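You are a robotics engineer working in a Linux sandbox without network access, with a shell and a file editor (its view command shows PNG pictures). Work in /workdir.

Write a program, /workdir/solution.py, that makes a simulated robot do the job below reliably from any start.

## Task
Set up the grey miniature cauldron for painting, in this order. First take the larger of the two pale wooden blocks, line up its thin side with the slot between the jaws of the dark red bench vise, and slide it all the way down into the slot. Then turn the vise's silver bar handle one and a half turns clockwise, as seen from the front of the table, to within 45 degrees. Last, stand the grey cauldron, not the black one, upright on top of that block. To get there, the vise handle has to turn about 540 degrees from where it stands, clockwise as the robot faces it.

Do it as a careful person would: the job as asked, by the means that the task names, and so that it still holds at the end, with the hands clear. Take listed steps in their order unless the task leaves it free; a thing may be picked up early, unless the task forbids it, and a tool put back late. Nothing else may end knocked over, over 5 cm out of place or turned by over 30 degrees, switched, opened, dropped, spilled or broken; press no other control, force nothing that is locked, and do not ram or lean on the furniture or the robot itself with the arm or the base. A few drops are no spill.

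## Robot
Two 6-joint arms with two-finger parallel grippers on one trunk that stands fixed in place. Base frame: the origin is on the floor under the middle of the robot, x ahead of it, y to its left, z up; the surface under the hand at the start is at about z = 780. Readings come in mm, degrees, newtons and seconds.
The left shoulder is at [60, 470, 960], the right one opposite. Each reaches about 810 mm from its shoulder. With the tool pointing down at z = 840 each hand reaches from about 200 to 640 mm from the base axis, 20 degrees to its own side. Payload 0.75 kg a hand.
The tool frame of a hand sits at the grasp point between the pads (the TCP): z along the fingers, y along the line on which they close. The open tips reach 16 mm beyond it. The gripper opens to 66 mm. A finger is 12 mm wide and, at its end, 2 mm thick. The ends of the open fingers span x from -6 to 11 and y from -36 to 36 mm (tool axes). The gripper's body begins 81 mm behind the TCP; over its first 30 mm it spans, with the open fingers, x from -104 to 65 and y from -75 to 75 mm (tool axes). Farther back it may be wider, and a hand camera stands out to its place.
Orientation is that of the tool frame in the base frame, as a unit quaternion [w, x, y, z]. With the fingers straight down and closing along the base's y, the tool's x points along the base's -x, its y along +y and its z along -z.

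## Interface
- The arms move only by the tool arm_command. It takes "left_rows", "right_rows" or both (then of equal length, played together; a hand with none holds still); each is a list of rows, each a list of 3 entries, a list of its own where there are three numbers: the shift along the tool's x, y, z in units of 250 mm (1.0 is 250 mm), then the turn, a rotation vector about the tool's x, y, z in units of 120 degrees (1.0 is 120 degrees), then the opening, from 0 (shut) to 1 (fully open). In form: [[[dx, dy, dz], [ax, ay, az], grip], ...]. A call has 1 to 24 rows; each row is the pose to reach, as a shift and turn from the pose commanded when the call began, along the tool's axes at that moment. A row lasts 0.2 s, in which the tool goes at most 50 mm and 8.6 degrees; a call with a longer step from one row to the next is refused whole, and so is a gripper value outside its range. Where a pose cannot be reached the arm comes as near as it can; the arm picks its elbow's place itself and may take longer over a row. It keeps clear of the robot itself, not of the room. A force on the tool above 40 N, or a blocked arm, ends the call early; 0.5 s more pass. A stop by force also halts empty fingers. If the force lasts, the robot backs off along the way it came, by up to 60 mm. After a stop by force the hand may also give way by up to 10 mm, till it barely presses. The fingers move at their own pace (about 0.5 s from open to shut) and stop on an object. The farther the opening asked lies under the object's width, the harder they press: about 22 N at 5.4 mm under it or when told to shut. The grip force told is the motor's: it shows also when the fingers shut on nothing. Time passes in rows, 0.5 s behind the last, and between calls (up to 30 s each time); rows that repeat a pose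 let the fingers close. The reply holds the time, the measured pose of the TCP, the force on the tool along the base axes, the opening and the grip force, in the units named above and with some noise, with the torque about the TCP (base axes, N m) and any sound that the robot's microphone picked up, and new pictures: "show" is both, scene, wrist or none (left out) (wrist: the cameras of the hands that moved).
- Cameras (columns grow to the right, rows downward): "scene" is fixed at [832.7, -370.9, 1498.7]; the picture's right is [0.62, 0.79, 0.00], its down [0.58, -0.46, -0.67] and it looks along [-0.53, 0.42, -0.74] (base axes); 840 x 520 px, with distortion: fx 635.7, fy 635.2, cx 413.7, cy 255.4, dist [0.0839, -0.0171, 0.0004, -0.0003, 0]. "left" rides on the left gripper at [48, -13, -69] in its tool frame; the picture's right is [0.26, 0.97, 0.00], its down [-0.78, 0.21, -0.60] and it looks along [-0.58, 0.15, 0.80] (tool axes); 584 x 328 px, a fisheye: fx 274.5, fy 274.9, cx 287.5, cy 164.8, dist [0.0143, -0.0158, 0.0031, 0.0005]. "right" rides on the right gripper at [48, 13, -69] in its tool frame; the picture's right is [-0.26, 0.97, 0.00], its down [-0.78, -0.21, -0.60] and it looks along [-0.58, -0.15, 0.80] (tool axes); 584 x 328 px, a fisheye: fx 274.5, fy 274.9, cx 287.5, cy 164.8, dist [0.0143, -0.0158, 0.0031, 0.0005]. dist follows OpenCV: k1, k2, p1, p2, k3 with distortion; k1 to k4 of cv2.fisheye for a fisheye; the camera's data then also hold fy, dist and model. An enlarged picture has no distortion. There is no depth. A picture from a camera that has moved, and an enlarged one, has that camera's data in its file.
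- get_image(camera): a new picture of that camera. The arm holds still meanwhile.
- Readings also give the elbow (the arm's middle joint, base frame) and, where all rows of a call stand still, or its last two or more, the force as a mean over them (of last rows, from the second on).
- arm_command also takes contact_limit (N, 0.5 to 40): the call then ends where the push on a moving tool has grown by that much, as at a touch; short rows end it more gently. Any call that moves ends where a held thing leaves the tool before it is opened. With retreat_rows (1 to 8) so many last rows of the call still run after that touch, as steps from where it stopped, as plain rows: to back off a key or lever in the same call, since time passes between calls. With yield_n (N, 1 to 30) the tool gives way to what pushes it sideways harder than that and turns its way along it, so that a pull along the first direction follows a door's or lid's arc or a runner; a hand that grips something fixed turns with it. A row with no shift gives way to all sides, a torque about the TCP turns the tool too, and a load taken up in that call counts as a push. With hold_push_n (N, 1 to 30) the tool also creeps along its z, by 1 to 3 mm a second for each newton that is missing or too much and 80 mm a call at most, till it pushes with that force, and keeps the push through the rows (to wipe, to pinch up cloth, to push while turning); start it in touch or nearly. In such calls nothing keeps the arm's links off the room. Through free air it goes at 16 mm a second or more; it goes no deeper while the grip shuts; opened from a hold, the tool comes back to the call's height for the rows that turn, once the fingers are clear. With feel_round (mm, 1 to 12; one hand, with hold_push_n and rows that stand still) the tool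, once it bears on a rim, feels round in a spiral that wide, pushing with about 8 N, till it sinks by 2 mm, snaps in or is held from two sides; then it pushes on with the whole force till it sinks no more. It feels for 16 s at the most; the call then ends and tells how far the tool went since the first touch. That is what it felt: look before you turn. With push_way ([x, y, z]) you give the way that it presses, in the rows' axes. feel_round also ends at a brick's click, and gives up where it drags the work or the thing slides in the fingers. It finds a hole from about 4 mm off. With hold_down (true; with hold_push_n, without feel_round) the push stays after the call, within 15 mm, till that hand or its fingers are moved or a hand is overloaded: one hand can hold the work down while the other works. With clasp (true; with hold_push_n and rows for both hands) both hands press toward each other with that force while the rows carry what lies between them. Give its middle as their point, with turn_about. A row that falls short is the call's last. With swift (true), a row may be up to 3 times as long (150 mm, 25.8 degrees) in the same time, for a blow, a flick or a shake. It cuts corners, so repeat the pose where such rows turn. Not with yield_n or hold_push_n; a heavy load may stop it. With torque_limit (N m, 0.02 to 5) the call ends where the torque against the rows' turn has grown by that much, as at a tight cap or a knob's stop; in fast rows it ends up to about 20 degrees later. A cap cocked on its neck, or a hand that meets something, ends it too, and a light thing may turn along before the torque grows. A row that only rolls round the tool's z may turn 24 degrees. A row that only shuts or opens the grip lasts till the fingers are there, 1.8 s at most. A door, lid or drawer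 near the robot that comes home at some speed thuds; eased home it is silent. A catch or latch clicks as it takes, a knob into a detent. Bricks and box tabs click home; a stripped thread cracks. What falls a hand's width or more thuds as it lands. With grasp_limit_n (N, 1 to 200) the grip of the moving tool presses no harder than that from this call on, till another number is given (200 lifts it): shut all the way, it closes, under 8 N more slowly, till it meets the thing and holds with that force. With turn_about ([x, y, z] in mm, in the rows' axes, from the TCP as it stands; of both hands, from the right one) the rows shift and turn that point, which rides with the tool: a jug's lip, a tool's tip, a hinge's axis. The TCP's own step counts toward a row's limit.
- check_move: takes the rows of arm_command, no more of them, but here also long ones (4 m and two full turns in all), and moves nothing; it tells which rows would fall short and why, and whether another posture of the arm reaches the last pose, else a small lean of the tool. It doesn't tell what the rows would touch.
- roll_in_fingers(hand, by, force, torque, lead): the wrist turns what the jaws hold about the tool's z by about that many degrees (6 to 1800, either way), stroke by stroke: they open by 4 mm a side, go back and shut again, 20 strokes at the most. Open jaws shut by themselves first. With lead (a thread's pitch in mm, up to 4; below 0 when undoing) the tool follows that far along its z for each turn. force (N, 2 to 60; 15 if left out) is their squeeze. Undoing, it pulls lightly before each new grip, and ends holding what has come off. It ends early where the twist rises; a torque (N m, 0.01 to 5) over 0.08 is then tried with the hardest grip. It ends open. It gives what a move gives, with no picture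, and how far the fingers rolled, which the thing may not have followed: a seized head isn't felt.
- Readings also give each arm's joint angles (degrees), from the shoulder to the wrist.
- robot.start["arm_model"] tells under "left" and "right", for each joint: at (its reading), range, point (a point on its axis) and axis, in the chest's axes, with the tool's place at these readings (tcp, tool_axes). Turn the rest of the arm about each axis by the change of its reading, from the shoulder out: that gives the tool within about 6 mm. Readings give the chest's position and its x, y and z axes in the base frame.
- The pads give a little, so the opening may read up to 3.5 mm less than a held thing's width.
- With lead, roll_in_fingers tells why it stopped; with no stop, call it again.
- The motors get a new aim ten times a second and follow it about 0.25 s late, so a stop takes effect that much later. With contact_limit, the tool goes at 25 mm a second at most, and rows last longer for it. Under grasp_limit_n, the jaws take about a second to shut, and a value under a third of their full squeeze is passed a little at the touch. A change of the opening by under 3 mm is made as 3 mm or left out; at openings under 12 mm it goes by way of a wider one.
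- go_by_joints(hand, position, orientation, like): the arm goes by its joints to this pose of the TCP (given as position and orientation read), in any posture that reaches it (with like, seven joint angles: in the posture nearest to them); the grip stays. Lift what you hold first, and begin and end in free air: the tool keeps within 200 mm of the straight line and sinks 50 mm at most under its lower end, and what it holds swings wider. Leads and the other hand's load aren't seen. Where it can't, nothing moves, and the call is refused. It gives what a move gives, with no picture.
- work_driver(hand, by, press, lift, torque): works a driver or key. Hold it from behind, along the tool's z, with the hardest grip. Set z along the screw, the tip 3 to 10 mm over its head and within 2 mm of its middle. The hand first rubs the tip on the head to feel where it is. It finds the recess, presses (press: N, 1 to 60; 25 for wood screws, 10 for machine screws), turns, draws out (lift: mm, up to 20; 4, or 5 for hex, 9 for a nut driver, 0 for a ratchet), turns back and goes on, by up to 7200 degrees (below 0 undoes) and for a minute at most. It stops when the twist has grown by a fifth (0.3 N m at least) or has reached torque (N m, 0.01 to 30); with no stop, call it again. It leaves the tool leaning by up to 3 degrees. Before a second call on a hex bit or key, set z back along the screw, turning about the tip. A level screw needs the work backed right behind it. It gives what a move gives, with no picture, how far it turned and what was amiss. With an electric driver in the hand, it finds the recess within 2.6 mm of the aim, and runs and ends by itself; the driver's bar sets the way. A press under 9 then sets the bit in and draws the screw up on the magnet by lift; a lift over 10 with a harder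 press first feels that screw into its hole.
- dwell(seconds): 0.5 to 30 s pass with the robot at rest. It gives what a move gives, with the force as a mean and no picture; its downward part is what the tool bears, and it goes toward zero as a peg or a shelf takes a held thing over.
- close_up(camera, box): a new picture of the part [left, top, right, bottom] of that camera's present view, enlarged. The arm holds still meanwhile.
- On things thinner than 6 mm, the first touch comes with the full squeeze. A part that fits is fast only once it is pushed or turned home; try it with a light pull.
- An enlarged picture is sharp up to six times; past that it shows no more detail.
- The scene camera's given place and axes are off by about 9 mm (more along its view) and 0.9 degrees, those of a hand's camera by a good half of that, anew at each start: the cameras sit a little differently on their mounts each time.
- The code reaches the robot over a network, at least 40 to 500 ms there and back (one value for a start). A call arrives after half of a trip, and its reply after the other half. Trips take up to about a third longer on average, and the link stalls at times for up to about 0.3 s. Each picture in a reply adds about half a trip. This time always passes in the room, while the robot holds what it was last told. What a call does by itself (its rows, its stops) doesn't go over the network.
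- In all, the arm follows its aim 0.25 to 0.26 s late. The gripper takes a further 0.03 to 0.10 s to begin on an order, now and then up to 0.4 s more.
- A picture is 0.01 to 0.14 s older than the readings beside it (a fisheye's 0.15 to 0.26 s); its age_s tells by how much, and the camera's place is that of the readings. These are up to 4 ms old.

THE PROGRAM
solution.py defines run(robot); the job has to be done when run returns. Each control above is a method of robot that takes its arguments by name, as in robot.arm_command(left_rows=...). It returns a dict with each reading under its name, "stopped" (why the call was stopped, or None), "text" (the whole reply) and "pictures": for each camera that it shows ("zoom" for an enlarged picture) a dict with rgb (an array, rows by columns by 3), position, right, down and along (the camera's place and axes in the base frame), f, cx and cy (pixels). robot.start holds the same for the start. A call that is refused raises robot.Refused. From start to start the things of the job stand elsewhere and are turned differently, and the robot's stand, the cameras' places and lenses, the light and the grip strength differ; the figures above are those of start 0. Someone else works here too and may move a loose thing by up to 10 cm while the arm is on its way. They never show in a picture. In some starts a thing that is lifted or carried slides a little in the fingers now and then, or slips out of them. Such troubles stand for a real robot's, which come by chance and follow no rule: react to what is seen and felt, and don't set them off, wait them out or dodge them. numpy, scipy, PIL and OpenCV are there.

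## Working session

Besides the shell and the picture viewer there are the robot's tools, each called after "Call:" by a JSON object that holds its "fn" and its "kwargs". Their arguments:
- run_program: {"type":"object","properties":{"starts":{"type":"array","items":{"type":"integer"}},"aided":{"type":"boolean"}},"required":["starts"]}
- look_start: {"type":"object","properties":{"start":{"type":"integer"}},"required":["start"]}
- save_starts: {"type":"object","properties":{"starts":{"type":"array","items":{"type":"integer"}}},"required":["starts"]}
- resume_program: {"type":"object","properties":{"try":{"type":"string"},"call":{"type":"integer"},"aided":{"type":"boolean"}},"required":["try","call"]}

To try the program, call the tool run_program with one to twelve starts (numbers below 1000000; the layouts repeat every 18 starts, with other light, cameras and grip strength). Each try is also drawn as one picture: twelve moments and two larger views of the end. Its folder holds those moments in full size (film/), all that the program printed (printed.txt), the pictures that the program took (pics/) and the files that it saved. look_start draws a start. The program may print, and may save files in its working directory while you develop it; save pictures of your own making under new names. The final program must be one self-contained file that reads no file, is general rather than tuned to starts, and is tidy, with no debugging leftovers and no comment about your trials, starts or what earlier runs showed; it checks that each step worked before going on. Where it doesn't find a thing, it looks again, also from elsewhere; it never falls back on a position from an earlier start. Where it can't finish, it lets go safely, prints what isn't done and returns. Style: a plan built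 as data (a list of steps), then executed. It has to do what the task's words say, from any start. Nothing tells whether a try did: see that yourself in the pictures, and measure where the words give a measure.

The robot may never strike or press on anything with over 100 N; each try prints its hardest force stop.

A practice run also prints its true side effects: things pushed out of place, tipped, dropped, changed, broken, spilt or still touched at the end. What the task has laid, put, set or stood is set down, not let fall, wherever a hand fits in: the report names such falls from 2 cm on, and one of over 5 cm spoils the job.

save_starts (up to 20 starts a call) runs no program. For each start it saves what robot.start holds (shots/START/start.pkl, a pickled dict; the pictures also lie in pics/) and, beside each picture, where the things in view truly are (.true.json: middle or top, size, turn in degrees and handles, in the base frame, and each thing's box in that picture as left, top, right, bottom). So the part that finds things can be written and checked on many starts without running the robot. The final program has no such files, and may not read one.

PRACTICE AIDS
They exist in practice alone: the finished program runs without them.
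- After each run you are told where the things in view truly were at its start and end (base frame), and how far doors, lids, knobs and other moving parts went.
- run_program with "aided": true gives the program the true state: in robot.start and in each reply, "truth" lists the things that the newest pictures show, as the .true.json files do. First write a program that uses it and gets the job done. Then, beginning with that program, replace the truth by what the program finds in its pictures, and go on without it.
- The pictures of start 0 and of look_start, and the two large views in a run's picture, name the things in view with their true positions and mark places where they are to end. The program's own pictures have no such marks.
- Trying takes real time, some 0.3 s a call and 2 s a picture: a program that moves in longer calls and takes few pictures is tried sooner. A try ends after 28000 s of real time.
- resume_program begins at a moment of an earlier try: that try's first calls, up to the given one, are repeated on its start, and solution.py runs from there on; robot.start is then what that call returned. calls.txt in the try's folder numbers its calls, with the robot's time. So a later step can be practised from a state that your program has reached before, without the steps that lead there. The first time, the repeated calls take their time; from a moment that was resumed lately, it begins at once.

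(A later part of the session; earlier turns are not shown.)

```bash
cd /workdir; cat src/30_arm.py src/40_world.py
```

```text
# ---------------------------------------------------------------- the arms

class Chain:
    """Kinematics of one arm, from the robot's own arm model."""

    def __init__(self, start, side):
        model = start['arm_model'][side]
        chest = frame(start['chest position'], start['chest axes'])
        self.used = [i for i, (low, high) in enumerate(model['range']) if high > low]
        self.rest, self.ranges, points, axes = (np.array(model[k], float)[self.used]
                                                for k in ('at', 'range', 'point', 'axis'))
        self.points, self.axes = apply(chest, points), unit(axes) @ chest[:3, :3].T
        self.tip = chest @ frame(model['tcp'], model['tool_axes'])
        self.hand = 1 if side == 'right' else -1

    def links(self, joints):
        T, links = np.eye(4), []
        for axis, point, angle in zip(self.axes, self.points, joints - self.rest):
            step = pose(turn=axis * angle)
            step[:3, 3] = point - step[:3, :3] @ point
            T = T @ step
            links.append(T)
        return np.array(links)

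    def tool(self, joints):
        return self.links(joints)[-1] @ self.tip

    def solve(self, T, joints):
        """The joint angles near `joints` that put the tool at T, or None."""
        weights = np.array([1, 1, 1, 4, 4, 4.0])
        for _ in range(40):
            links = self.links(joints)
            now = links[-1] @ self.tip
            error = np.r_[T[:3, 3] - now[:3, 3], turn_of(T @ inv(now))] * weights
            if np.abs(error).max() < .02:
                return joints
            axes = np.einsum('kij,kj->ki', links[:, :3, :3], self.axes)
            points = np.einsum('kij,kj->ki', links[:, :3, :3], self.points) + links[:, :3, 3]
            slopes = np.hstack([np.radians(np.cross(axes, now[:3, 3] - points)), axes]) * weights
            step = np.linalg.solve(slopes @ slopes.T + 1e-3 * np.eye(6), slopes @ error)
            joints = joints + step * min(1, 25 / np.abs(step).max())
        return None

    def posture(self, T):
        """The joint angles for T with the elbow up and the wrist bent downward, or None."""
        way = apply(T, (0, 0, -200)) - self.points[1]
        waist = self.hand * math.degrees(math.atan2(way[1], way[0]))
        joints = self.solve(T, np.array([waist, 25, 85, 0, 60, wrap(waist - self.hand * (yaw_of(T @ inv(aimed((0, 0, 0))))))]))
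        if joints is None:
            return None
        if joints[4] < 0:
            joints = joints * (1, 1, 1, 1, -1, 1) + (0, 0, 0, 180, 0, 180)
        joints = self.solve(T, wrap(joints))
        return joints if self.allows(joints) else None

    def allows(self, joints):
        return (joints is not None and joints[2] > 30
                and np.all(joints > self.ranges[:, 0] + 4) and np.all(joints < self.ranges[:, 1] - 4))

    def strain(self, joints):
        """Zero for a comfortable posture; it grows as the elbow or the wrist straightens or a joint nears its end."""
        ends = np.minimum(joints - self.ranges[:, 0], self.ranges[:, 1] - joints).min()
        return sum(max(0, lack) ** 2 for lack in ((62 - joints[2]) / 12, (32 - joints[4]) / 10, (35 - ends) / 20))


class Hand:
    """One arm. Each joint rests short of its aim by a sag and by friction; both are learned and made up for."""
    WIDEST = 66.0
    SAG = (.05, 1.55, .55, 0, .1, 0)
    FRICTION = (.12, 1.35, .15, .15, .2, .1)
    SLACK = np.array([.04, .05, .07, .2, .2, .3])

    def __init__(self, robot, side):
        self.robot, self.side, self.chain = robot, side, Chain(robot.start, side)
        self.opening, self.way = 1.0, np.ones(6)
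        self.trail = np.column_stack([self.SAG, self.FRICTION])
        self.doubt = np.array([np.diag([.3, .1]) ** 2] * 6)
        self.note(robot.start)
        self.aim, self.seen_at = self.read, self.joints

    def note(self, reply):
        w, x, y, z = reply[self.side + '_orientation']
        self.read = frame(reply[self.side + '_position'], Rotation.from_quat([x, y, z, w]).as_matrix().T)
        told = np.array(reply[self.side + '_joint angles'], float)[self.chain.used]
        solved = self.chain.solve(self.read, told)
        self.joints = told if solved is None or np.abs(solved - told).max() > 3 else solved
        self.gap = reply[self.side + '_finger_gap']

    def crept(self, shift):
        """Take note that the arm has come to rest a little off its last reading."""
        joints = self.chain.solve(pose(shift) @ self.read, self.joints)
        if joints is not None:
            self.read, self.joints = pose(shift) @ self.read, joints

    def jump(self, joints):
        """Go to a posture through free air by the robot's own joint move, which also makes the aim known."""
        T = self.chain.tool(joints)
        like = np.zeros(7)
        like[self.chain.used] = joints
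        self.way = np.where(joints < self.joints, -1.0, 1.0)
        reply = self.robot.go_by_joints(hand=self.side, position=T[:3, 3].tolist(), like=like.tolist(),
                                        orientation=np.roll(Rotation.from_matrix(T[:3, :3]).as_quat(), 1).tolist())
        self.note(self.robot.dwell(seconds=.6))
        self.aim = self.read if reply['stopped'] else T
        return not reply['stopped']

    def follow(self, postures, free=True):
        """Run through joint postures, one a row. Returns False if the arm was stopped."""
        aims, last, way = [], self.joints, self.way
        for joints in postures:
            moving = np.abs(joints - last) > self.SLACK
            before, way = way, np.where(moving, np.sign(joints - last), way)
            lead = way * self.trail[:, 1] - self.trail[:, 0]
            if not aims and way[1] != before[1]:
                aims.append(self.chain.tool(last + lead))
            aims.append(self.chain.tool(joints + lead))
            last = np.where(moving, joints, last)
        self.way = way
        done = self.command(aims + aims[-1:])
        if done and free:
            self.learn(self.joints - (postures[-1] + lead))
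        return done

    def learn(self, lags):
        for j, lag in enumerate(lags):
            seen = np.array([1, -self.way[j]])
            doubt = self.doubt[j] + np.diag([.12, .02]) ** 2
            gain = doubt @ seen / (seen @ doubt @ seen + .1 ** 2)
            self.trail[j] += gain * np.clip(lag - seen @ self.trail[j], -1.5, 1.5)
            self.doubt[j] = doubt - np.outer(gain, seen @ doubt)
        self.trail[:, 1] = np.clip(self.trail[:, 1], 0, np.array(self.FRICTION) + .5)

    def command(self, aims, **limits):
        rows = []
        for A, B in zip([self.aim] + aims, aims):
            by = change(A, B)
            count = int(max(np.linalg.norm(by[:3]) / 48, np.linalg.norm(by[3:]) / 8.2)) + 1
            rows += [blend(A, B, (k + 1) / count) for k in range(count)]
        while rows:
            batch, rows = rows[:24], rows[24:]
            steps = [change(self.aim, T) for T in batch]
            limits[self.side + '_rows'] = [[(s[:3] / 250).tolist(), (s[3:] / 120).tolist(), self.opening] for s in steps]
            reply = self.robot.arm_command(**limits)
            self.note(reply)
            self.aim = batch[-1]
            if reply['stopped']:
                self.aim = self.read
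                self.doubt[:, 0, 0] += .3 ** 2
                return False
        return True

    def open_to(self, gap, **limits):
        self.opening = float(np.clip(gap / self.WIDEST, 0, 1))
        return self.command([self.aim] * 2, **limits)


# ---------------------------------------------------------------- what is known of the hands and the things

TABLE = 780.0
GOOD_MATCH = {'vise': .35, 'handle': .3, 'block': .3, 'cauldron': .3, 'left': .65, 'right': .65}
LYING = (12, 12, 1, .5, .5, 10)


class World:
    """A Gaussian belief about the errors of the joints and cameras and about the poses of the things."""
    MISMATCH = np.diag([.3, .3, .3, .25, .25, .25]) ** 2
    PLAY = np.array([.15, .2, .25, .6, .45, .6])

    def __init__(self, hands):
        self.hands, self.places = hands, {}
        names = list(hands) + [side + ' camera' for side in hands] + list(SHAPES)
        self.slots = {name: slice(6 * i, 6 * i + 6) for i, name in enumerate(names)}
        self.state, self.cov = np.zeros(6 * len(names)), np.zeros((6 * len(names),) * 2)
        for side in hands:
            self.loosen(side, (.8, .8, 1, 2.5, 2.5, 3))
            self.loosen(side + ' camera', (3.5, 3.5, 4.5, .35, .35, .35))

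    def copy(self):
        twin = copy.copy(self)
        twin.places, twin.state, twin.cov = dict(self.places), self.state.copy(), self.cov.copy()
        return twin

    def loosen(self, name, spread):
        self.cov[self.slots[name], self.slots[name]] += np.diag(spread) ** 2

    def put(self, name, T, parent, spread):
        """Take the thing to be at T in the frame of `parent`, give or take `spread`."""
        slot = self.slots[name]
        self.places[name] = parent, T
        self.state[slot] = self.cov[slot] = self.cov[:, slot] = 0
        self.loosen(name, spread)
        if name == 'vise':
            self.places['jaw'] = 'vise', np.eye(4)

    def pose(self, name, state=None):
        state = self.state if state is None else state
        if name == 'base':
            return np.eye(4)
        if name in self.hands:
            return self.hands[name].chain.tool(self.hands[name].joints + state[self.slots[name]])
        parent, T = self.places[name]
        return self.pose(parent, state) @ nudged(T, state[self.slots[name]])

    def within(self, name, other):
        return inv(self.pose(other)) @ self.pose(name)

    def camera(self, view, state):
        return self.pose(view.carrier, state) @ nudged(view.mount, state[self.slots[view.carrier + ' camera']])

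    def shape(self, name):
        return gripper(self.hands[name].gap) if name in self.hands else SHAPES[name]

    def parts(self, names, origin):
        return [part for name in names for part in moved(self.shape(name), inv(origin) @ self.pose(name))]

    def drift(self):
        """The gears have play, so the joints' errors change a little with each move."""
        for side, hand in self.hands.items():
            travel = np.abs(hand.joints - hand.seen_at)
            self.loosen(side, self.PLAY * np.clip(travel / 8 + travel.max() / 40, .12, 1))
            hand.seen_at = hand.joints

    def others(self, view, *names):
        """The parts of everything else, as the camera of this view has them."""
        return self.parts([n for n in [*self.hands, *self.places] if n not in names], self.camera(view, self.state))

    def exposed(self, view, name):
        """The share of a thing that is in the picture and isn't hidden by something else."""
        points = np.vstack([part.points for part in self.parts([name], self.camera(view, self.state))])
        depth = np.min([part.entry(unit(points)) for part in self.others(view, name)], axis=0)
        return np.mean(view.shows(view.pixels(points)) & (depth > np.linalg.norm(points, axis=1) - 1))

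    def measure(self, view, name):
        """Match a thing in a picture and, if it fits, learn from it. Returns the quality; None if out of sight."""
        def seen(state):
            return inv(self.camera(view, state)) @ self.pose(name, state)

        prior = seen(self.state)
        slopes = np.column_stack([change(prior, seen(self.state + d)) for d in np.eye(len(self.state)) * .01]) / .01
        cov = slopes @ self.cov @ slopes.T + self.MISMATCH
        names = [name, 'jaw'] if name == 'vise' else [name]
        fit = locate(view, self.parts(names, self.pose(name)), prior, cov, self.others(view, *names))
        if fit is None:
            return None
        quality, T, remaining = fit
        if quality >= GOOD_MATCH[name]:
            gain, by = self.cov @ slopes.T @ np.linalg.inv(cov), np.zeros(len(self.state))
            for _ in range(3):
                by = gain @ (change(seen(self.state + by), T) + slopes @ by)
            self.state, self.cov = self.state + by, self.cov - gain @ (cov - remaining) @ gain.T
        return quality

    def spin(self, view, name, parts, axis, angles):
        """Turn the belief of a thing about one of its axes, to the angle at which these parts of it show best."""
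        T = inv(self.camera(view, self.state)) @ self.pose(name)
        others = self.others(view, name) + moved([part for part in SHAPES[name] if part not in parts], T)
        scale = view.focal / np.linalg.norm(T[:3, 3])

        def score(angle):
            outline = Outline(view, parts, T @ pose(turn=axis * angle), others, max(2, scale))
            return (outline.crossings(max(2, 1.2 * scale))[1].max(1) - .4).sum() if len(outline) else 0

        parent, rest = self.places[name]
        self.places[name] = parent, rest @ pose(turn=axis * max(angles, key=score))
        turn = np.r_[0, 0, 0, rest[:3, :3] @ axis * 4]
        self.cov[self.slots[name], self.slots[name]] += np.outer(turn, turn)

    def candidates(self, view, parts, stances, parent, cells, count):
        """The best poses (in the frame of `parent`) of a shape in any of `stances`, in squares around `cells`."""
        ground = inv(self.camera(view, self.state)) @ self.pose(parent)
        span = np.arange(-CELL / 2, CELL / 2, 2.5)
        shifts, found = grid(span, span, (0,)), []
        for cell in cells:
            at = view.pixels(apply(ground, cell + shifts + stances[0][:3, 3] * (0, 0, 1)))[None]
            if (looks_like(parts[0].material, view.colours(at, True)) * view.shows(at)).max() < .6:
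                continue
            for stance in stances:
                outline = Outline(view, parts, ground @ pose(cell) @ stance, most=56)
                if len(outline) >= FEWEST_EDGES:
                    scores = outline.sweep(shifts @ ground[:3, :3].T)
                    found.append((scores.max(), pose(cell + shifts[scores.argmax()]) @ stance))
        best = []
        for _, T in sorted(found, key=lambda f: -f[0]):
            if sum(np.linalg.norm(T[:3, 3] - U[:3, 3]) < 20 for U in best) < 2:
                best.append(T)
        return best[:count]


CELL = 50.0
```

```bash
cd /workdir; cat src/50_moves.py src/60_job.py
```

```text
# ---------------------------------------------------------------- looking and moving

class Trouble(Exception):
    """A step can't be finished."""


def skin(parts):
    """Points spread over the surfaces of these parts."""
    return np.vstack([part.points if len(part.points) > 12 else
                      np.vstack([np.linspace(a, b, 7) for a, b in itertools.combinations(part.points, 2)])
                      for part in parts])


def nearest(points, parts, limit):
    for part in parts:
        near = points[np.linalg.norm(points - part.middle, axis=1) < part.radius + max(limit, 0)]
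        if len(near):
            limit = min(limit, part.distance(near).min())
    return limit


WRIST = box((-45, 45), (-45, 45), (-240, -111), 'black')


class Cell:
    """The robot at its table: pictures that update the belief, and moves that rely on it."""

    def __init__(self, robot):
        self.robot = robot
        self.hands = {side: Hand(robot, side) for side in ('left', 'right')}
        self.lenses = {side: View(robot.start['pictures'][side], side, hand.read) for side, hand in self.hands.items()}
        self.balances = {side: 1.0 for side in self.hands}
        self.world = World(self.hands)
        self.held = None

    def picture(self, hand, around=None, size=0.0):
        """A view from a hand's camera; with `around`, an enlargement of `size` mm round that point."""
        lens = self.lenses[hand.side]
        if around is None:
            picture = self.robot.get_image(camera=hand.side)['pictures'][hand.side]
        else:
            point = apply(inv(self.world.camera(lens, self.world.state)), around)
            limits = np.array(lens.rgb.shape[1::-1])
            half = min(lens.focal * size / np.linalg.norm(point), limits.min() - 2) / 2
            middle = np.clip(lens.pixels(point), half + 1, limits - half - 1)
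            reply = self.robot.close_up(camera=hand.side, box=[int(v) for v in np.r_[middle - half, middle + half]])
            picture = reply['pictures']['zoom']
        hand.crept(picture['position'] - (hand.read @ lens.mount)[:3, 3])
        self.world.drift()
        return View(picture, hand.side, hand.read, self.balances[hand.side])

    def sees(self, view, name):
        """Measure a thing in a view: True if it is where expected, False if not, None if that can't be seen."""
        quality = self.world.measure(view, name)
        return None if quality is None else bool(quality >= GOOD_MATCH[name])

    def clearance(self, hand, poses, gap=None, without=()):
        """The least distance from the hand and what it holds, at these poses, to the table and the known things."""
        world = self.world
        own = gripper(hand.gap if gap is None else gap) + [WRIST]
        if self.held and world.places[self.held][0] == hand.side and self.held not in without:
            own += world.parts([self.held], world.pose(hand.side))
        names = [n for n in [*self.hands, *world.places]
                 if n not in (hand.side, *without) and world.places.get(n, ' ')[0] != hand.side]
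        things = world.parts(names, np.eye(4))
        points, corners = skin(own), np.vstack([part.points for part in things])
        table = world.pose('vise')[2, 3] if 'vise' in world.places else TABLE
        least = 30.0
        for T in poses:
            placed = apply(T, points)
            least = nearest(placed, things, min(least, placed[:, 2].min() - table))
            least = nearest(apply(inv(T), corners), own, least)
        return least

    def postures(self, hand, stops, step):
        """True joint angles on straight lines through the stops, or by the joints where a line won't do."""
        chain = hand.chain
        path = [hand.joints + self.world.state[self.world.slots[hand.side]]]
        for stop in stops:
            begin = chain.tool(path[-1])
            by = change(begin, stop)
            count = int(max(np.linalg.norm(by[:3]) / step, np.linalg.norm(by[3:]) / 6)) + 1
            leg = [path[-1]]
            for k in range(count):
                joints = chain.solve(blend(begin, stop, (k + 1) / count), leg[-1])
                if not chain.allows(joints) or joints[4] < 6 or np.abs(joints - leg[-1]).max() > 18:
                    end = chain.posture(stop)
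                    if end is None:
                        return None
                    leg = list(np.linspace(leg[0], end, max(count, int(np.abs(end - leg[0]).max() / 6)) + 2))
                    break
                leg.append(joints)
            path += leg[1:]
        return path[1:]

    def move(self, hand, stops, step=8.0, free=True):
        """Go through the stops at `step` mm a row. Returns False if the arm can't or was stopped."""
        path = self.postures(hand, stops, step)
        return path is not None and hand.follow(np.array(path) - self.world.state[self.world.slots[hand.side]], free)

    def settle(self, hand, goal, within=1.5, tries=4):
        for _ in range(tries):
            off = change(self.world.pose(hand.side), goal)
            if np.linalg.norm(off[:3]) <= within and np.linalg.norm(off[3:]) <= 1.5:
                return True
            self.move(hand, [goal])
        return False

    def route(self, hand, goal):
        """Stops that lead to the goal clear of everything known: straight if possible, else as low as will do."""
        here = self.world.pose(hand.side)
        wanted = min(14, self.clearance(hand, [here]) - 1.5, self.clearance(hand, [goal]) - 1.5)
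        low = min(here[2, 3], goal[2, 3])
        best = -np.inf, None
        for height in [None] + [low + extra for extra in (20, 45, 70, 100, 140, 190)]:
            stops = [goal] if height is None else [raised(T, max(0, height - T[2, 3])) for T in (here, goal)] + [goal]
            path = self.postures(hand, stops, 12)
            if path is not None:
                room = self.clearance(hand, map(hand.chain.tool, path))
                if room >= wanted:
                    return stops
                best = max(best, (room, stops), key=lambda option: option[0])
        if best[0] < min(2, wanted):
            raise Trouble('there is no clear way for the arm')
        return best[1]

    def travel(self, hand, goal, within=3.0):
        for _ in range(3):
            if self.move(hand, self.route(hand, goal), 25):
                self.settle(hand, goal, within, 2)
                return
        raise Trouble('the arm keeps being stopped on its way')


# ---------------------------------------------------------------- the job

def with_tip_at(place, lean, heading=0.0, tip=FINGERTIP):
    return aimed(place, lean, heading) @ pose(-np.asarray(tip))


def pushing(angle):
    """The shut fingers in the plane of the bar, at this angle clockwise from the top, in the vise's frame."""
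    return with_tip_at(apply(pose(HUB, X * angle), Z * 26), np.interp(angle, (0, 100), (58, 36)), 0, FINGERTIP - 7 * Z)


BLOCK_TURNS = [pose(turn=X * a) @ pose(turn=Z * b) for a in (0, 90, 180, 270) for b in (0, 180)]
SEATED = pose((2, 0, SLOT_FLOOR + 20))
STANCES = {'block': [pose(Z * 20, Z * yaw) for yaw in range(-90, 90, 15)],
           'cauldron': [pose(Z * POT_HALF)]}
GRASPS = {'block': [S @ with_tip_at((5, 0, 10), lean) for S in BLOCK_TURNS for lean in (40, 45, 50, 55, 60)],
          'cauldron': [with_tip_at(Z * RIM_HEIGHT, lean, heading + half, (2.7, 0, 8.5))
                       for lean in (35, 45, 52) for heading in range(40, 141, 20) for half in (0, 180)]}
GOALS = {'block': [SEATED @ S for S in BLOCK_TURNS],
         'cauldron': [pose(Z * (20 + POT_HALF), Z * yaw) @ pose(-X * FOOT_RADIUS / 4) for yaw in range(0, 360, 60)]}
PARENTS = {'block': 'vise', 'cauldron': 'block'}
SURE_MATCH = .42
SPOTS = [(-220, -20), (-220, 90), (-220, -130), (-110, 110), (-110, -110), (10, 120), (10, -120), (-220, 220), (-220, -250)]
WIDTHS = {'block': 40, 'cauldron': RIM_WIDTH}


class Job(Cell):
    def __init__(self, robot):
        super().__init__(robot)
        self.worker = self.watcher = None
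        self.turned, self.bar = 0.0, None

    def search(self, view, name, stances, parent, cells, spread, avoid=()):
        """The best match of a thing in a view, and the belief that goes with it."""
        best = 0.0, None
        for T in self.world.candidates(view, SHAPES[name] + (JAW if name == 'vise' else []), stances, parent, cells, 6):
            trial = self.world.copy()
            trial.put(name, T, parent, spread)
            if trial.exposed(view, name) > .55 and all(np.linalg.norm(T[:3, 3] - place) > 15 for place in avoid):
                best = max(best, (trial.measure(view, name) or 0, trial), key=lambda option: option[0])
        return best

    def calibrate(self, hand):
        """Learn a camera's colour cast from the table, and its true place on the hand from the fingers."""
        self.balances[hand.side] *= white_balance(self.picture(hand), hand.read)
        view, best = self.picture(hand), (0.0, None)
        for depth in (0, -6, 6, -12, 12):
            trial = self.world.copy()
            trial.state[trial.slots[hand.side + ' camera']][:3] += view.mount[:3, 2] * depth
            best = max(best, (trial.measure(view, hand.side) or 0, trial), key=lambda option: round(option[0], 1))
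        if best[0] < GOOD_MATCH[hand.side]:
            raise Trouble('the fingers are not to be made out')
        self.world = best[1]
        return view

    def find_vise(self):
        for hand in sorted(self.hands.values(), key=lambda h: abs(h.read[1, 3])):
            hand.jump(hand.chain.posture(aimed((350, -130 * hand.chain.hand, 1000), 5)))
        views = [self.calibrate(hand) for hand in self.hands.values()]
        stances = [pose((0, 0, TABLE + dz), (0, 0, yaw)) for yaw in range(-55, 60, 10) for dz in (-15, 15)]
        cells = grid(np.arange(450, 801, CELL), np.arange(-400, 401, CELL), (0,))
        found = [self.search(view, 'vise', stances, 'base', cells, (25, 25, 15, .3, .3, 12)) for view in views]
        quality, world = max(found, key=lambda option: option[0])
        if quality < SURE_MATCH:
            raise Trouble('the vise is not to be seen')
        self.world = world
        side = 'right' if world.pose('vise')[1, 3] < 0 else 'left'
        self.worker, self.watcher = self.hands[side], self.hands['left' if side == 'right' else 'right']

    def face(self, hand, point, distance):
        """Bring a hand to where its camera has this point just below the fingertips. False if it can't."""
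        camera = self.lenses[hand.side].mount[:3, 3]
        sight = camera + distance * unit(np.array([15, 0, 10]) - camera)
        poses = [aimed(point, lean) @ pose(-sight) for lean in (10, 25, 40)]
        costs = [self.cost(hand, [T], Hand.WIDEST) + k / 2 for k, T in enumerate(poses)]
        if np.isfinite(min(costs)):
            hand.opening = 1.0
            self.travel(hand, poses[np.argmin(costs)], 15)
        return np.isfinite(min(costs))

    def find(self, name):
        """Look for a loose thing, first where it was seen last, and make sure of it from close by."""
        spots = [self.world.within(name, 'vise')[:3, 3]] if name in self.world.places else []
        rejected = []
        for spot in spots + [np.array([x, y, 20]) for x, y in SPOTS]:
            self.world.places.pop(name, None)
            if not self.face(self.worker, apply(self.world.pose('vise'), spot), 260):
                continue
            view = self.picture(self.worker)
            self.sees(view, 'vise')
            span = np.arange(-125, 126, CELL)
            quality, world = self.search(view, name, STANCES[name], 'vise', grid(span, span, (0,)) + spot * (1, 1, 0),
                                         LYING, rejected)
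            if quality >= SURE_MATCH:
                self.world = world
                if self.inspect(name):
                    return
                rejected.append(world.within(name, 'vise')[:3, 3])
        self.world.places.pop(name, None)
        raise Trouble('the %s is not to be seen' % name)

    def inspect(self, name):
        self.face(self.worker, self.world.pose(name)[:3, 3], 215)
        self.look(self.worker, ['vise'])
        self.world.loosen(name, (3, 3, 0, 0, 0, 3))
        view = self.picture(self.worker, self.world.pose(name)[:3, 3], 110)
        return self.orient(view) if name == 'cauldron' else self.sees(view, name)

    def orient(self, view):
        if self.sees(view, 'cauldron'):
            self.world.spin(view, 'cauldron', POT_MARKS, Z, range(0, 360, 4))
            return self.sees(view, 'cauldron')
        return False

    def look(self, hand, names, around=None, size=0):
        view = self.picture(hand, around, size)
        return [self.sees(view, name) for name in names]

    def cost(self, hand, poses, gap, without=()):
        postures = [hand.chain.posture(T) for T in poses]
        if any(joints is None for joints in postures):
            return np.inf
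        room = self.clearance(hand, poses[:1], gap, without)
        return np.inf if room < 0 else max(map(hand.chain.strain, postures)) + (max(0, 8 - room) / 3) ** 2

    def best_goal(self, name, grasp):
        parent = self.world.pose(PARENTS[name])
        costs = [self.cost(self.worker, [parent @ goal @ grasp, parent @ raised(goal, 45) @ grasp], WIDTHS[name], (name,))
                 for goal in GOALS[name]]
        return min(costs), GOALS[name][np.argmin(costs)]

    def best_grasp(self, name):
        costs = []
        for grasp in GRASPS[name]:
            T = self.world.pose(name) @ grasp
            cost = self.cost(self.worker, [T, T @ pose(-45 * Z)], Hand.WIDEST)
            costs.append(cost + self.best_goal(name, grasp)[0] if cost < min(costs, default=np.inf) else np.inf)
        print('costs', np.round(costs, 1))
        return GRASPS[name][np.argmin(costs)]

    def take(self, name, grasp):
        hand, world = self.worker, self.world
        self.travel(hand, world.pose(name) @ grasp @ pose((0, 0, -45)))
        world.loosen(name, (3, 3, 0, 0, 0, 3))
        self.look(hand, ['vise', name])
        self.move(hand, [world.pose(name) @ grasp @ pose((0, 0, -12))])
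        self.look(hand, ['vise', name])
        self.move(hand, [world.pose(name) @ grasp], 4)
        self.settle(hand, world.pose(name) @ grasp)
        hand.open_to(0)
        world.put(name, world.within(name, hand.side), hand.side, (3, 2, 3, 3, 5, 3))
        self.held = name
        self.move(hand, [raised(world.pose(hand.side), 20)])
        view = self.picture(hand)
        self.sees(view, 'vise')
        self.orient(view) if name == 'cauldron' else self.sees(view, name)

    def watch(self):
        hand, vise = self.watcher, self.world.pose('vise')
        side = -hand.chain.hand
        self.travel(hand, vise @ aimed((-75, side * 150, 135), 40, -side * 65), 10)

    def examine(self, name, also=()):
        self.world.loosen(name, (2, .5, 2, 1, 4, 1))
        self.look(self.worker, [name, 'vise', *also])
        self.look(self.watcher, ['vise', *also, name], apply(self.world.pose('vise'), (-10, 0, 75)), 170)

    def tool_for(self, goal):
        return goal @ inv(self.world.within(self.held, self.worker.side))

    def lay(self, name, heights, also=()):
        hand, world, parent = self.worker, self.world, PARENTS[name]
        goal = self.best_goal(name, world.within(hand.side, name))[1]
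        self.travel(hand, self.tool_for(world.pose(parent) @ raised(goal, heights[0])))
        self.examine(name, also)
        for height in heights[1:]:
            target = self.tool_for(world.pose(parent) @ raised(goal, height))
            self.move(hand, [target], 4, free=height > 0)
            if height > 0:
                self.settle(hand, target, 1.0)
            self.examine(name, also)
        T = world.within(name, parent)
        T[2, 3] = goal[2, 3]
        world.put(name, T if name == 'cauldron' else pose(T[:3, 3]), parent, (2, 2, .5, 1, 1, 3))
        self.held = None
        hand.open_to(hand.gap + 13)
        self.move(hand, [world.pose(hand.side) @ pose((0, 0, -50))])
        hand.open_to(66)
        self.look(self.worker, ['vise', *also, name])
        self.look(self.watcher, ['vise', *also, name], apply(world.pose('vise'), (-10, 0, 75)), 170)

    def read_bar(self):
        """The bar's angle, clockwise from upright, as seen from in front."""
        hand, world = self.worker, self.world
        hand.opening = 1.0
        self.travel(hand, world.pose('vise') @ aimed((-170, 0, 80), 42), 6)
        view = self.picture(hand)
        world.put('handle', pose(HUB), 'vise', (.5, .2, .2, 1, .2, .2))
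        self.sees(view, 'vise')
        world.spin(view, 'handle', HANDLE, X, range(0, 180, 3))
        if not self.sees(view, 'handle'):
            raise Trouble('the handle is not to be seen')
        return turn_of(world.within('handle', 'vise'))[0] + 90

    def turn_handle(self):
        hand, world = self.worker, self.world
        bar = self.read_bar()
        for _ in range(12):
            begin = wrap(bar - 45, 180) + 45
            push = min(150 - begin, 125, 540 - self.turned)
            if push < 15:
                break
            arc = [world.pose('vise') @ pushing(a) for a in np.linspace(begin - 58, begin + push - 30, int(push / 12) + 4)]
            hand.opening = 0.0
            self.travel(hand, arc[0] @ pose(-35 * Z), 2)
            self.move(hand, arc + [arc[-1]] * 2, 7, free=False)
            self.move(hand, [arc[-1] @ pose(-35 * Z)], 10, free=False)
            world.put('handle', pose(HUB, X * (begin + push - 90)), 'vise', (.5, .2, .2, 1, .2, .2))
            before, bar = bar, self.read_bar()
            self.turned += push / 2 + wrap(bar - before - push / 2, 180)
            world.places['jaw'] = 'vise', pose(X * JAW_TRAVEL * self.turned)
            print('bar', round(begin), 'push', round(push), 'turned', round(self.turned))


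def run(robot):
    job = Job(robot)
    job.find_vise()
    job.watch()
    job.find('cauldron')
    job.find('block')
    job.world.put('handle', pose(HUB), 'vise', (.5, .01, .01, 10, .01, .01))
    job.take('block', job.best_grasp('block'))
    job.lay('block', (50, 37, -3))
    job.turn_handle()
    job.find('cauldron')
    job.take('cauldron', job.best_grasp('cauldron'))
    job.lay('cauldron', (20, 5, -1), ('block',))
```

```bash
cd /workdir; cat dev/hook.py dev/draw.py dev/show.py dev/s1.py dev/lib2.py dev/log.sh; ls runs; ls runs/011_start0; cat runs/011_start0/calls.txt | cut -c1-150 | head -30
```

```text
# ================================================================ development hooks
import pickle, time
np.set_printoptions(linewidth=200, suppress=True, precision=1)
DEV = dict(n=0, truth={}, job=None, clock=0, last=None, log=[], calls=0)
TRUE = {'block': 'wooden block', 'cauldron': 'miniature cauldron', 'handle': 'vise handle', 'jaw': 'vise jaw'}
class Spy:
    def __init__(s, robot):
        s._r = robot; s.start = robot.start; s.Refused = robot.Refused; s.take(robot.start)
    def take(s, r):
        if 'truth' in r and r['truth']: DEV['truth'] = {t['name']: t for t in r['truth']}
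        if 'clock' in r: DEV['clock'] = r['clock']
    def __getattr__(s, k):
        f = getattr(s._r, k)
        def g(**kw):
            r = f(**kw); s.take(r); DEV['calls'] += 1
            DEV['log'].append((k, kw, r))
            lines = [l for l in r['text'].split('\n') if l.strip() and 'joints allow' not in l and not l.startswith(('left_', 'right_', 'clock', 'chest', 'truth'))]
            if k not in ('get_image', 'close_up') and (r['stopped'] or lines): print('   !!', DEV['calls'], k, r['stopped'], ' | '.join(lines)[:400])
            return r
        return g
def flush():
    if DEV['last']:
        view, n, notes = DEV['last']; DEV['last'] = None
        im = overlay(DEV['job'].world, view, 1, 1.15)
        cv2.putText(im, '%d %s' % (n, ' '.join(notes))[:70], (4, 14), 0, .45, (0, 255, 255), 1, cv2.LINE_AA)
        cv2.imwrite('v%03d.jpg' % n, im[..., ::-1])
def hook(cls, name):
    def deco(f):
        old = getattr(cls, name)
        setattr(cls, name, lambda s, *a, **k: f(old, s, *a, **k))
    return deco
@hook(Cell, '__init__')
def _(old, s, *a):
    DEV['job'] = s; old(s, *a)
@hook(Cell, 'picture')
def _(old, s, *a, **k):
    flush(); v = old(s, *a, **k); DEV['n'] += 1; DEV['last'] = (v, DEV['n'], [])
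    print('  pic', DEV['n'], v.carrier, 'call', DEV['calls'], 't', DEV['clock']); return v
@hook(World, 'measure')
def _(old, s, view, name, *a):
    before = inv(s.camera(view, s.state)) @ s.pose(name); t = time.time()
    q = old(s, view, name, *a)
    by = change(before, inv(s.camera(view, s.state)) @ s.pose(name))
    text = '     %-8s %s by %s' % (name, 'None' if q is None else '%.2f' % q, by)
    if name == 'vise': text += ' at %s %.1f' % (s.pose(name)[:3, 3], yaw_of(s.pose(name)))
    elif name in TRUE and 'vise' in s.places:
        T = s.within(name, 'vise'); text += ' at %s %s' % (T[:3, 3], turn_of(T))
        tr, vs = DEV['truth'].get(TRUE[name]), DEV['truth'].get('vise jaws')
        if vs: DEV['vise'] = np.array(vs['top']) - [0, 0, 30]
        if tr and 'vise' in DEV:
            text += ' true %s' % (tr['now'] if 'now' in tr else '%s yaw %s tilt %s' % (np.array(tr['centre']) - DEV['vise'], tr['yaw'] + 90, tr['tilt']))
    print(text)
    if DEV['last'] and q is not None and s is DEV['job'].world: DEV['last'][2].append('%s %.2f' % (name[:5], q))
    return q
@hook(World, 'spin')
def _(old, s, view, name, *a):
    before = s.pose(name); r = old(s, view, name, *a)
    print('     spin', name, change(before, s.pose(name))[3:], r); return r
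@hook(Hand, 'follow')
def _(old, s, postures, *a, **k):
    flush(); ok = old(s, postures, *a, **k)
    want, got = s.chain.tool(postures[-1]), s.chain.tool(s.joints)
    r = DEV['log'][-1][2]
    print('  move', s.side[0], len(postures), 'to', want[:3, 3], 'off', got[:3, 3] - want[:3, 3], 'q', s.joints.round(0), 'F', r[s.side + '_ft_force'], 'gap', s.gap, '' if ok else 'STOPPED')
    return ok
@hook(Hand, 'open_to')
def _(old, s, gap, *a, **k):
    flush(); ok = old(s, gap, *a, **k); r = DEV['log'][-1][2]
    print('  grip', s.side[0], gap, '->', s.gap, r[s.side + '_finger_force'], 'F', r[s.side + '_ft_force']); return ok
_run = run
def run(robot):
    t = time.time()
    try: _run(Spy(robot))
    finally:
        flush(); pickle.dump((robot.start, DEV['log']), open('log.pkl', 'wb'))
        print('END', DEV['clock'], 'cpu', round(time.process_time(), 1))
COL = {'red': (0, 255, 0), 'steel': (0, 200, 255), 'black': (255, 255, 0), 'grey': (255, 0, 255), 'wood': (0, 0, 255), '': (255, 255, 255)}
def overlay(world, view, scale=1, gain=1.0, names=None):
    im = cv2.resize(np.clip(view.rgb * gain, 0, 255).astype(np.uint8), None, fx=scale, fy=scale, interpolation=cv2.INTER_CUBIC)
    cam = world.camera(view, world.state)
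    every = [*world.hands, *world.places]
    for n in names or every:
        o = Outline(view, world.shape(n), inv(cam) @ world.pose(n), world.parts([m for m in every if m != n], cam), 5 / scale)
        for (u, v), c in zip((o.pixels + .5) * scale - .5, o.inner):
            cv2.circle(im, (int(round(u * 16)), int(round(v * 16))), 10, COL.get(c, (255, 255, 255)), -1, cv2.LINE_AA, 4)
    return np.ascontiguousarray(im[::-1, ::-1])
import sys, glob, cv2, numpy as np
sys.path.insert(0,'dev'); from mont import mont
run=sys.argv[1]; fs=sorted(glob.glob(f'runs/{run}/v*.jpg'))
if len(sys.argv)>2:
    want=eval('['+sys.argv[2]+']'); fs=[f for f in fs if int(f[-7:-4]) in want]
ims=[cv2.imread(f)[...,::-1] for f in fs]
ims=[cv2.copyMakeBorder(cv2.resize(i,(int(i.shape[1]*400/i.shape[0]),400),interpolation=cv2.INTER_AREA),0,0,0,184,0) if i.shape[0]>500 and i.shape[1]<600 and len(ims)>6 else i for i in ims]
mont(ims,3 if len(ims)>4 else 2,sys.argv[3] if len(sys.argv)>3 else 'pics/a.png',None,584 if len(ims)>4 else 876)
exec(open('dev/lib2.py').read())
class Fake:
    Refused=Exception
    def __init__(s,start): s.start=start
def load(run):
    start,log=pickle.load(open(f'runs/{run}/log.pkl','rb')); return start,log
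def replay(run,upto):
    start,log=load(run); job=Job(Fake(start)); views=[]; bal={}
    for k,kw,r in log:
        if k in('get_image','close_up'):
            h=job.hands[kw['camera']]
            p=r['pictures']['zoom' if k=='close_up' else h.side]
            if h.side not in bal: bal[h.side]=white_balance(View(p,h.side,h.read),h.read)
            views.append(View(p,h.side,h.read,bal[h.side]))
            if len(views)==upto: break
        else: job.hands[kw.get('hand') or ('left' if 'left_rows' in kw else 'right')].note(r)
    job.world.drift()
    return job,views
RUNS=['010_start%d'%i for i in range(1,13)]
VY={r:(120 if int(r.split('start')[1])%18 in (1,2,5,6,8,10,13,15,17) else -80) for r in RUNS+['009_start0','008_start0']}
if __name__=='__main__':
    ims=[]
    for r in RUNS:
        job,v=replay(r,2); ims.append(v[0 if VY[r]>0 else 1].rgb.astype(np.uint8)[::-1,::-1])
    mont(ims,3,'pics/a.png',RUNS,584)
import sys, pickle, time, glob
sys.path.insert(0,'dev')
for f in sorted(glob.glob('src/[0-8]*.py')): exec(compile(open(f).read(),f,'exec'))
from mont import mont
np.set_printoptions(linewidth=200, suppress=True, precision=2)
exec(open('dev/draw.py').read())
#!/bin/bash
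# compact log: log.sh RUN [from] [to]
sed -e 's/  */ /g; s/\[ /[/g; s/ \]/]/g; s/ by \[0\. 0\. 0\. 0\. 0\. 0\.\]//; s/\. / /g; s/\.\]/]/g; s/-0 /0 /g' runs/$1/printed.txt | grep -v '^ *vise .* at .*NOPE' | sed -n "${2:-1},${3:-1000}p"
002_start0
002_start14
002_start7
003_start0
004_start0
005_start0
005_start3
006_start0
006_start12
006_start2
007_start0
007_start2
008_start0
009_start0
010_start1
010_start10
010_start11
010_start12
010_start2
010_start3
010_start4
010_start5
010_start6
010_start7
010_start8
010_start9
011_start0
calls.txt
film
film.png
log.pkl
pics
printed.txt
solution.py
v001.jpg
v002.jpg
v003.jpg
v004.jpg
v005.jpg
v006.jpg
v007.jpg
v008.jpg
v009.jpg
v010.jpg
v011.jpg
v012.jpg
v013.jpg
v014.jpg
v015.jpg
v016.jpg
v017.jpg
v018.jpg
v019.jpg
v020.jpg
v021.jpg
v022.jpg
v023.jpg
v024.jpg
v025.jpg
v026.jpg
v027.jpg
v028.jpg
v029.jpg
v030.jpg
v031.jpg
v032.jpg
v033.jpg
v034.jpg
v035.jpg
v036.jpg
v037.jpg
v038.jpg
v039.jpg
v040.jpg
v041.jpg
v042.jpg
v043.jpg
v044.jpg
v045.jpg
v046.jpg
v047.jpg
v048.jpg
1 1.3 s go_by_joints
2 2.5 s dwell
3 3.8 s go_by_joints
4 5.0 s dwell
5 5.1 s get_image
6 5.3 s get_image
7 5.9 s get_image
8 6.1 s get_image
9 15.9 s arm_command
10 17.4 s arm_command
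11 17.5 s get_image
12 20.2 s arm_command
13 20.3 s get_image
14 20.6 s close_up
15 23.0 s arm_command
16 23.1 s get_image
17 26.4 s arm_command
18 26.6 s get_image
19 26.9 s close_up
20 30.6 s arm_command
21 30.6 s get_image
22 32.7 s arm_command
23 32.9 s get_image
24 34.7 s arm_command
25 36.4 s arm_command
26 38.0 s arm_command
27 38.2 s get_image
28 43.8 s arm_command
29 43.9 s get_image
30 44.2 s close_up
```

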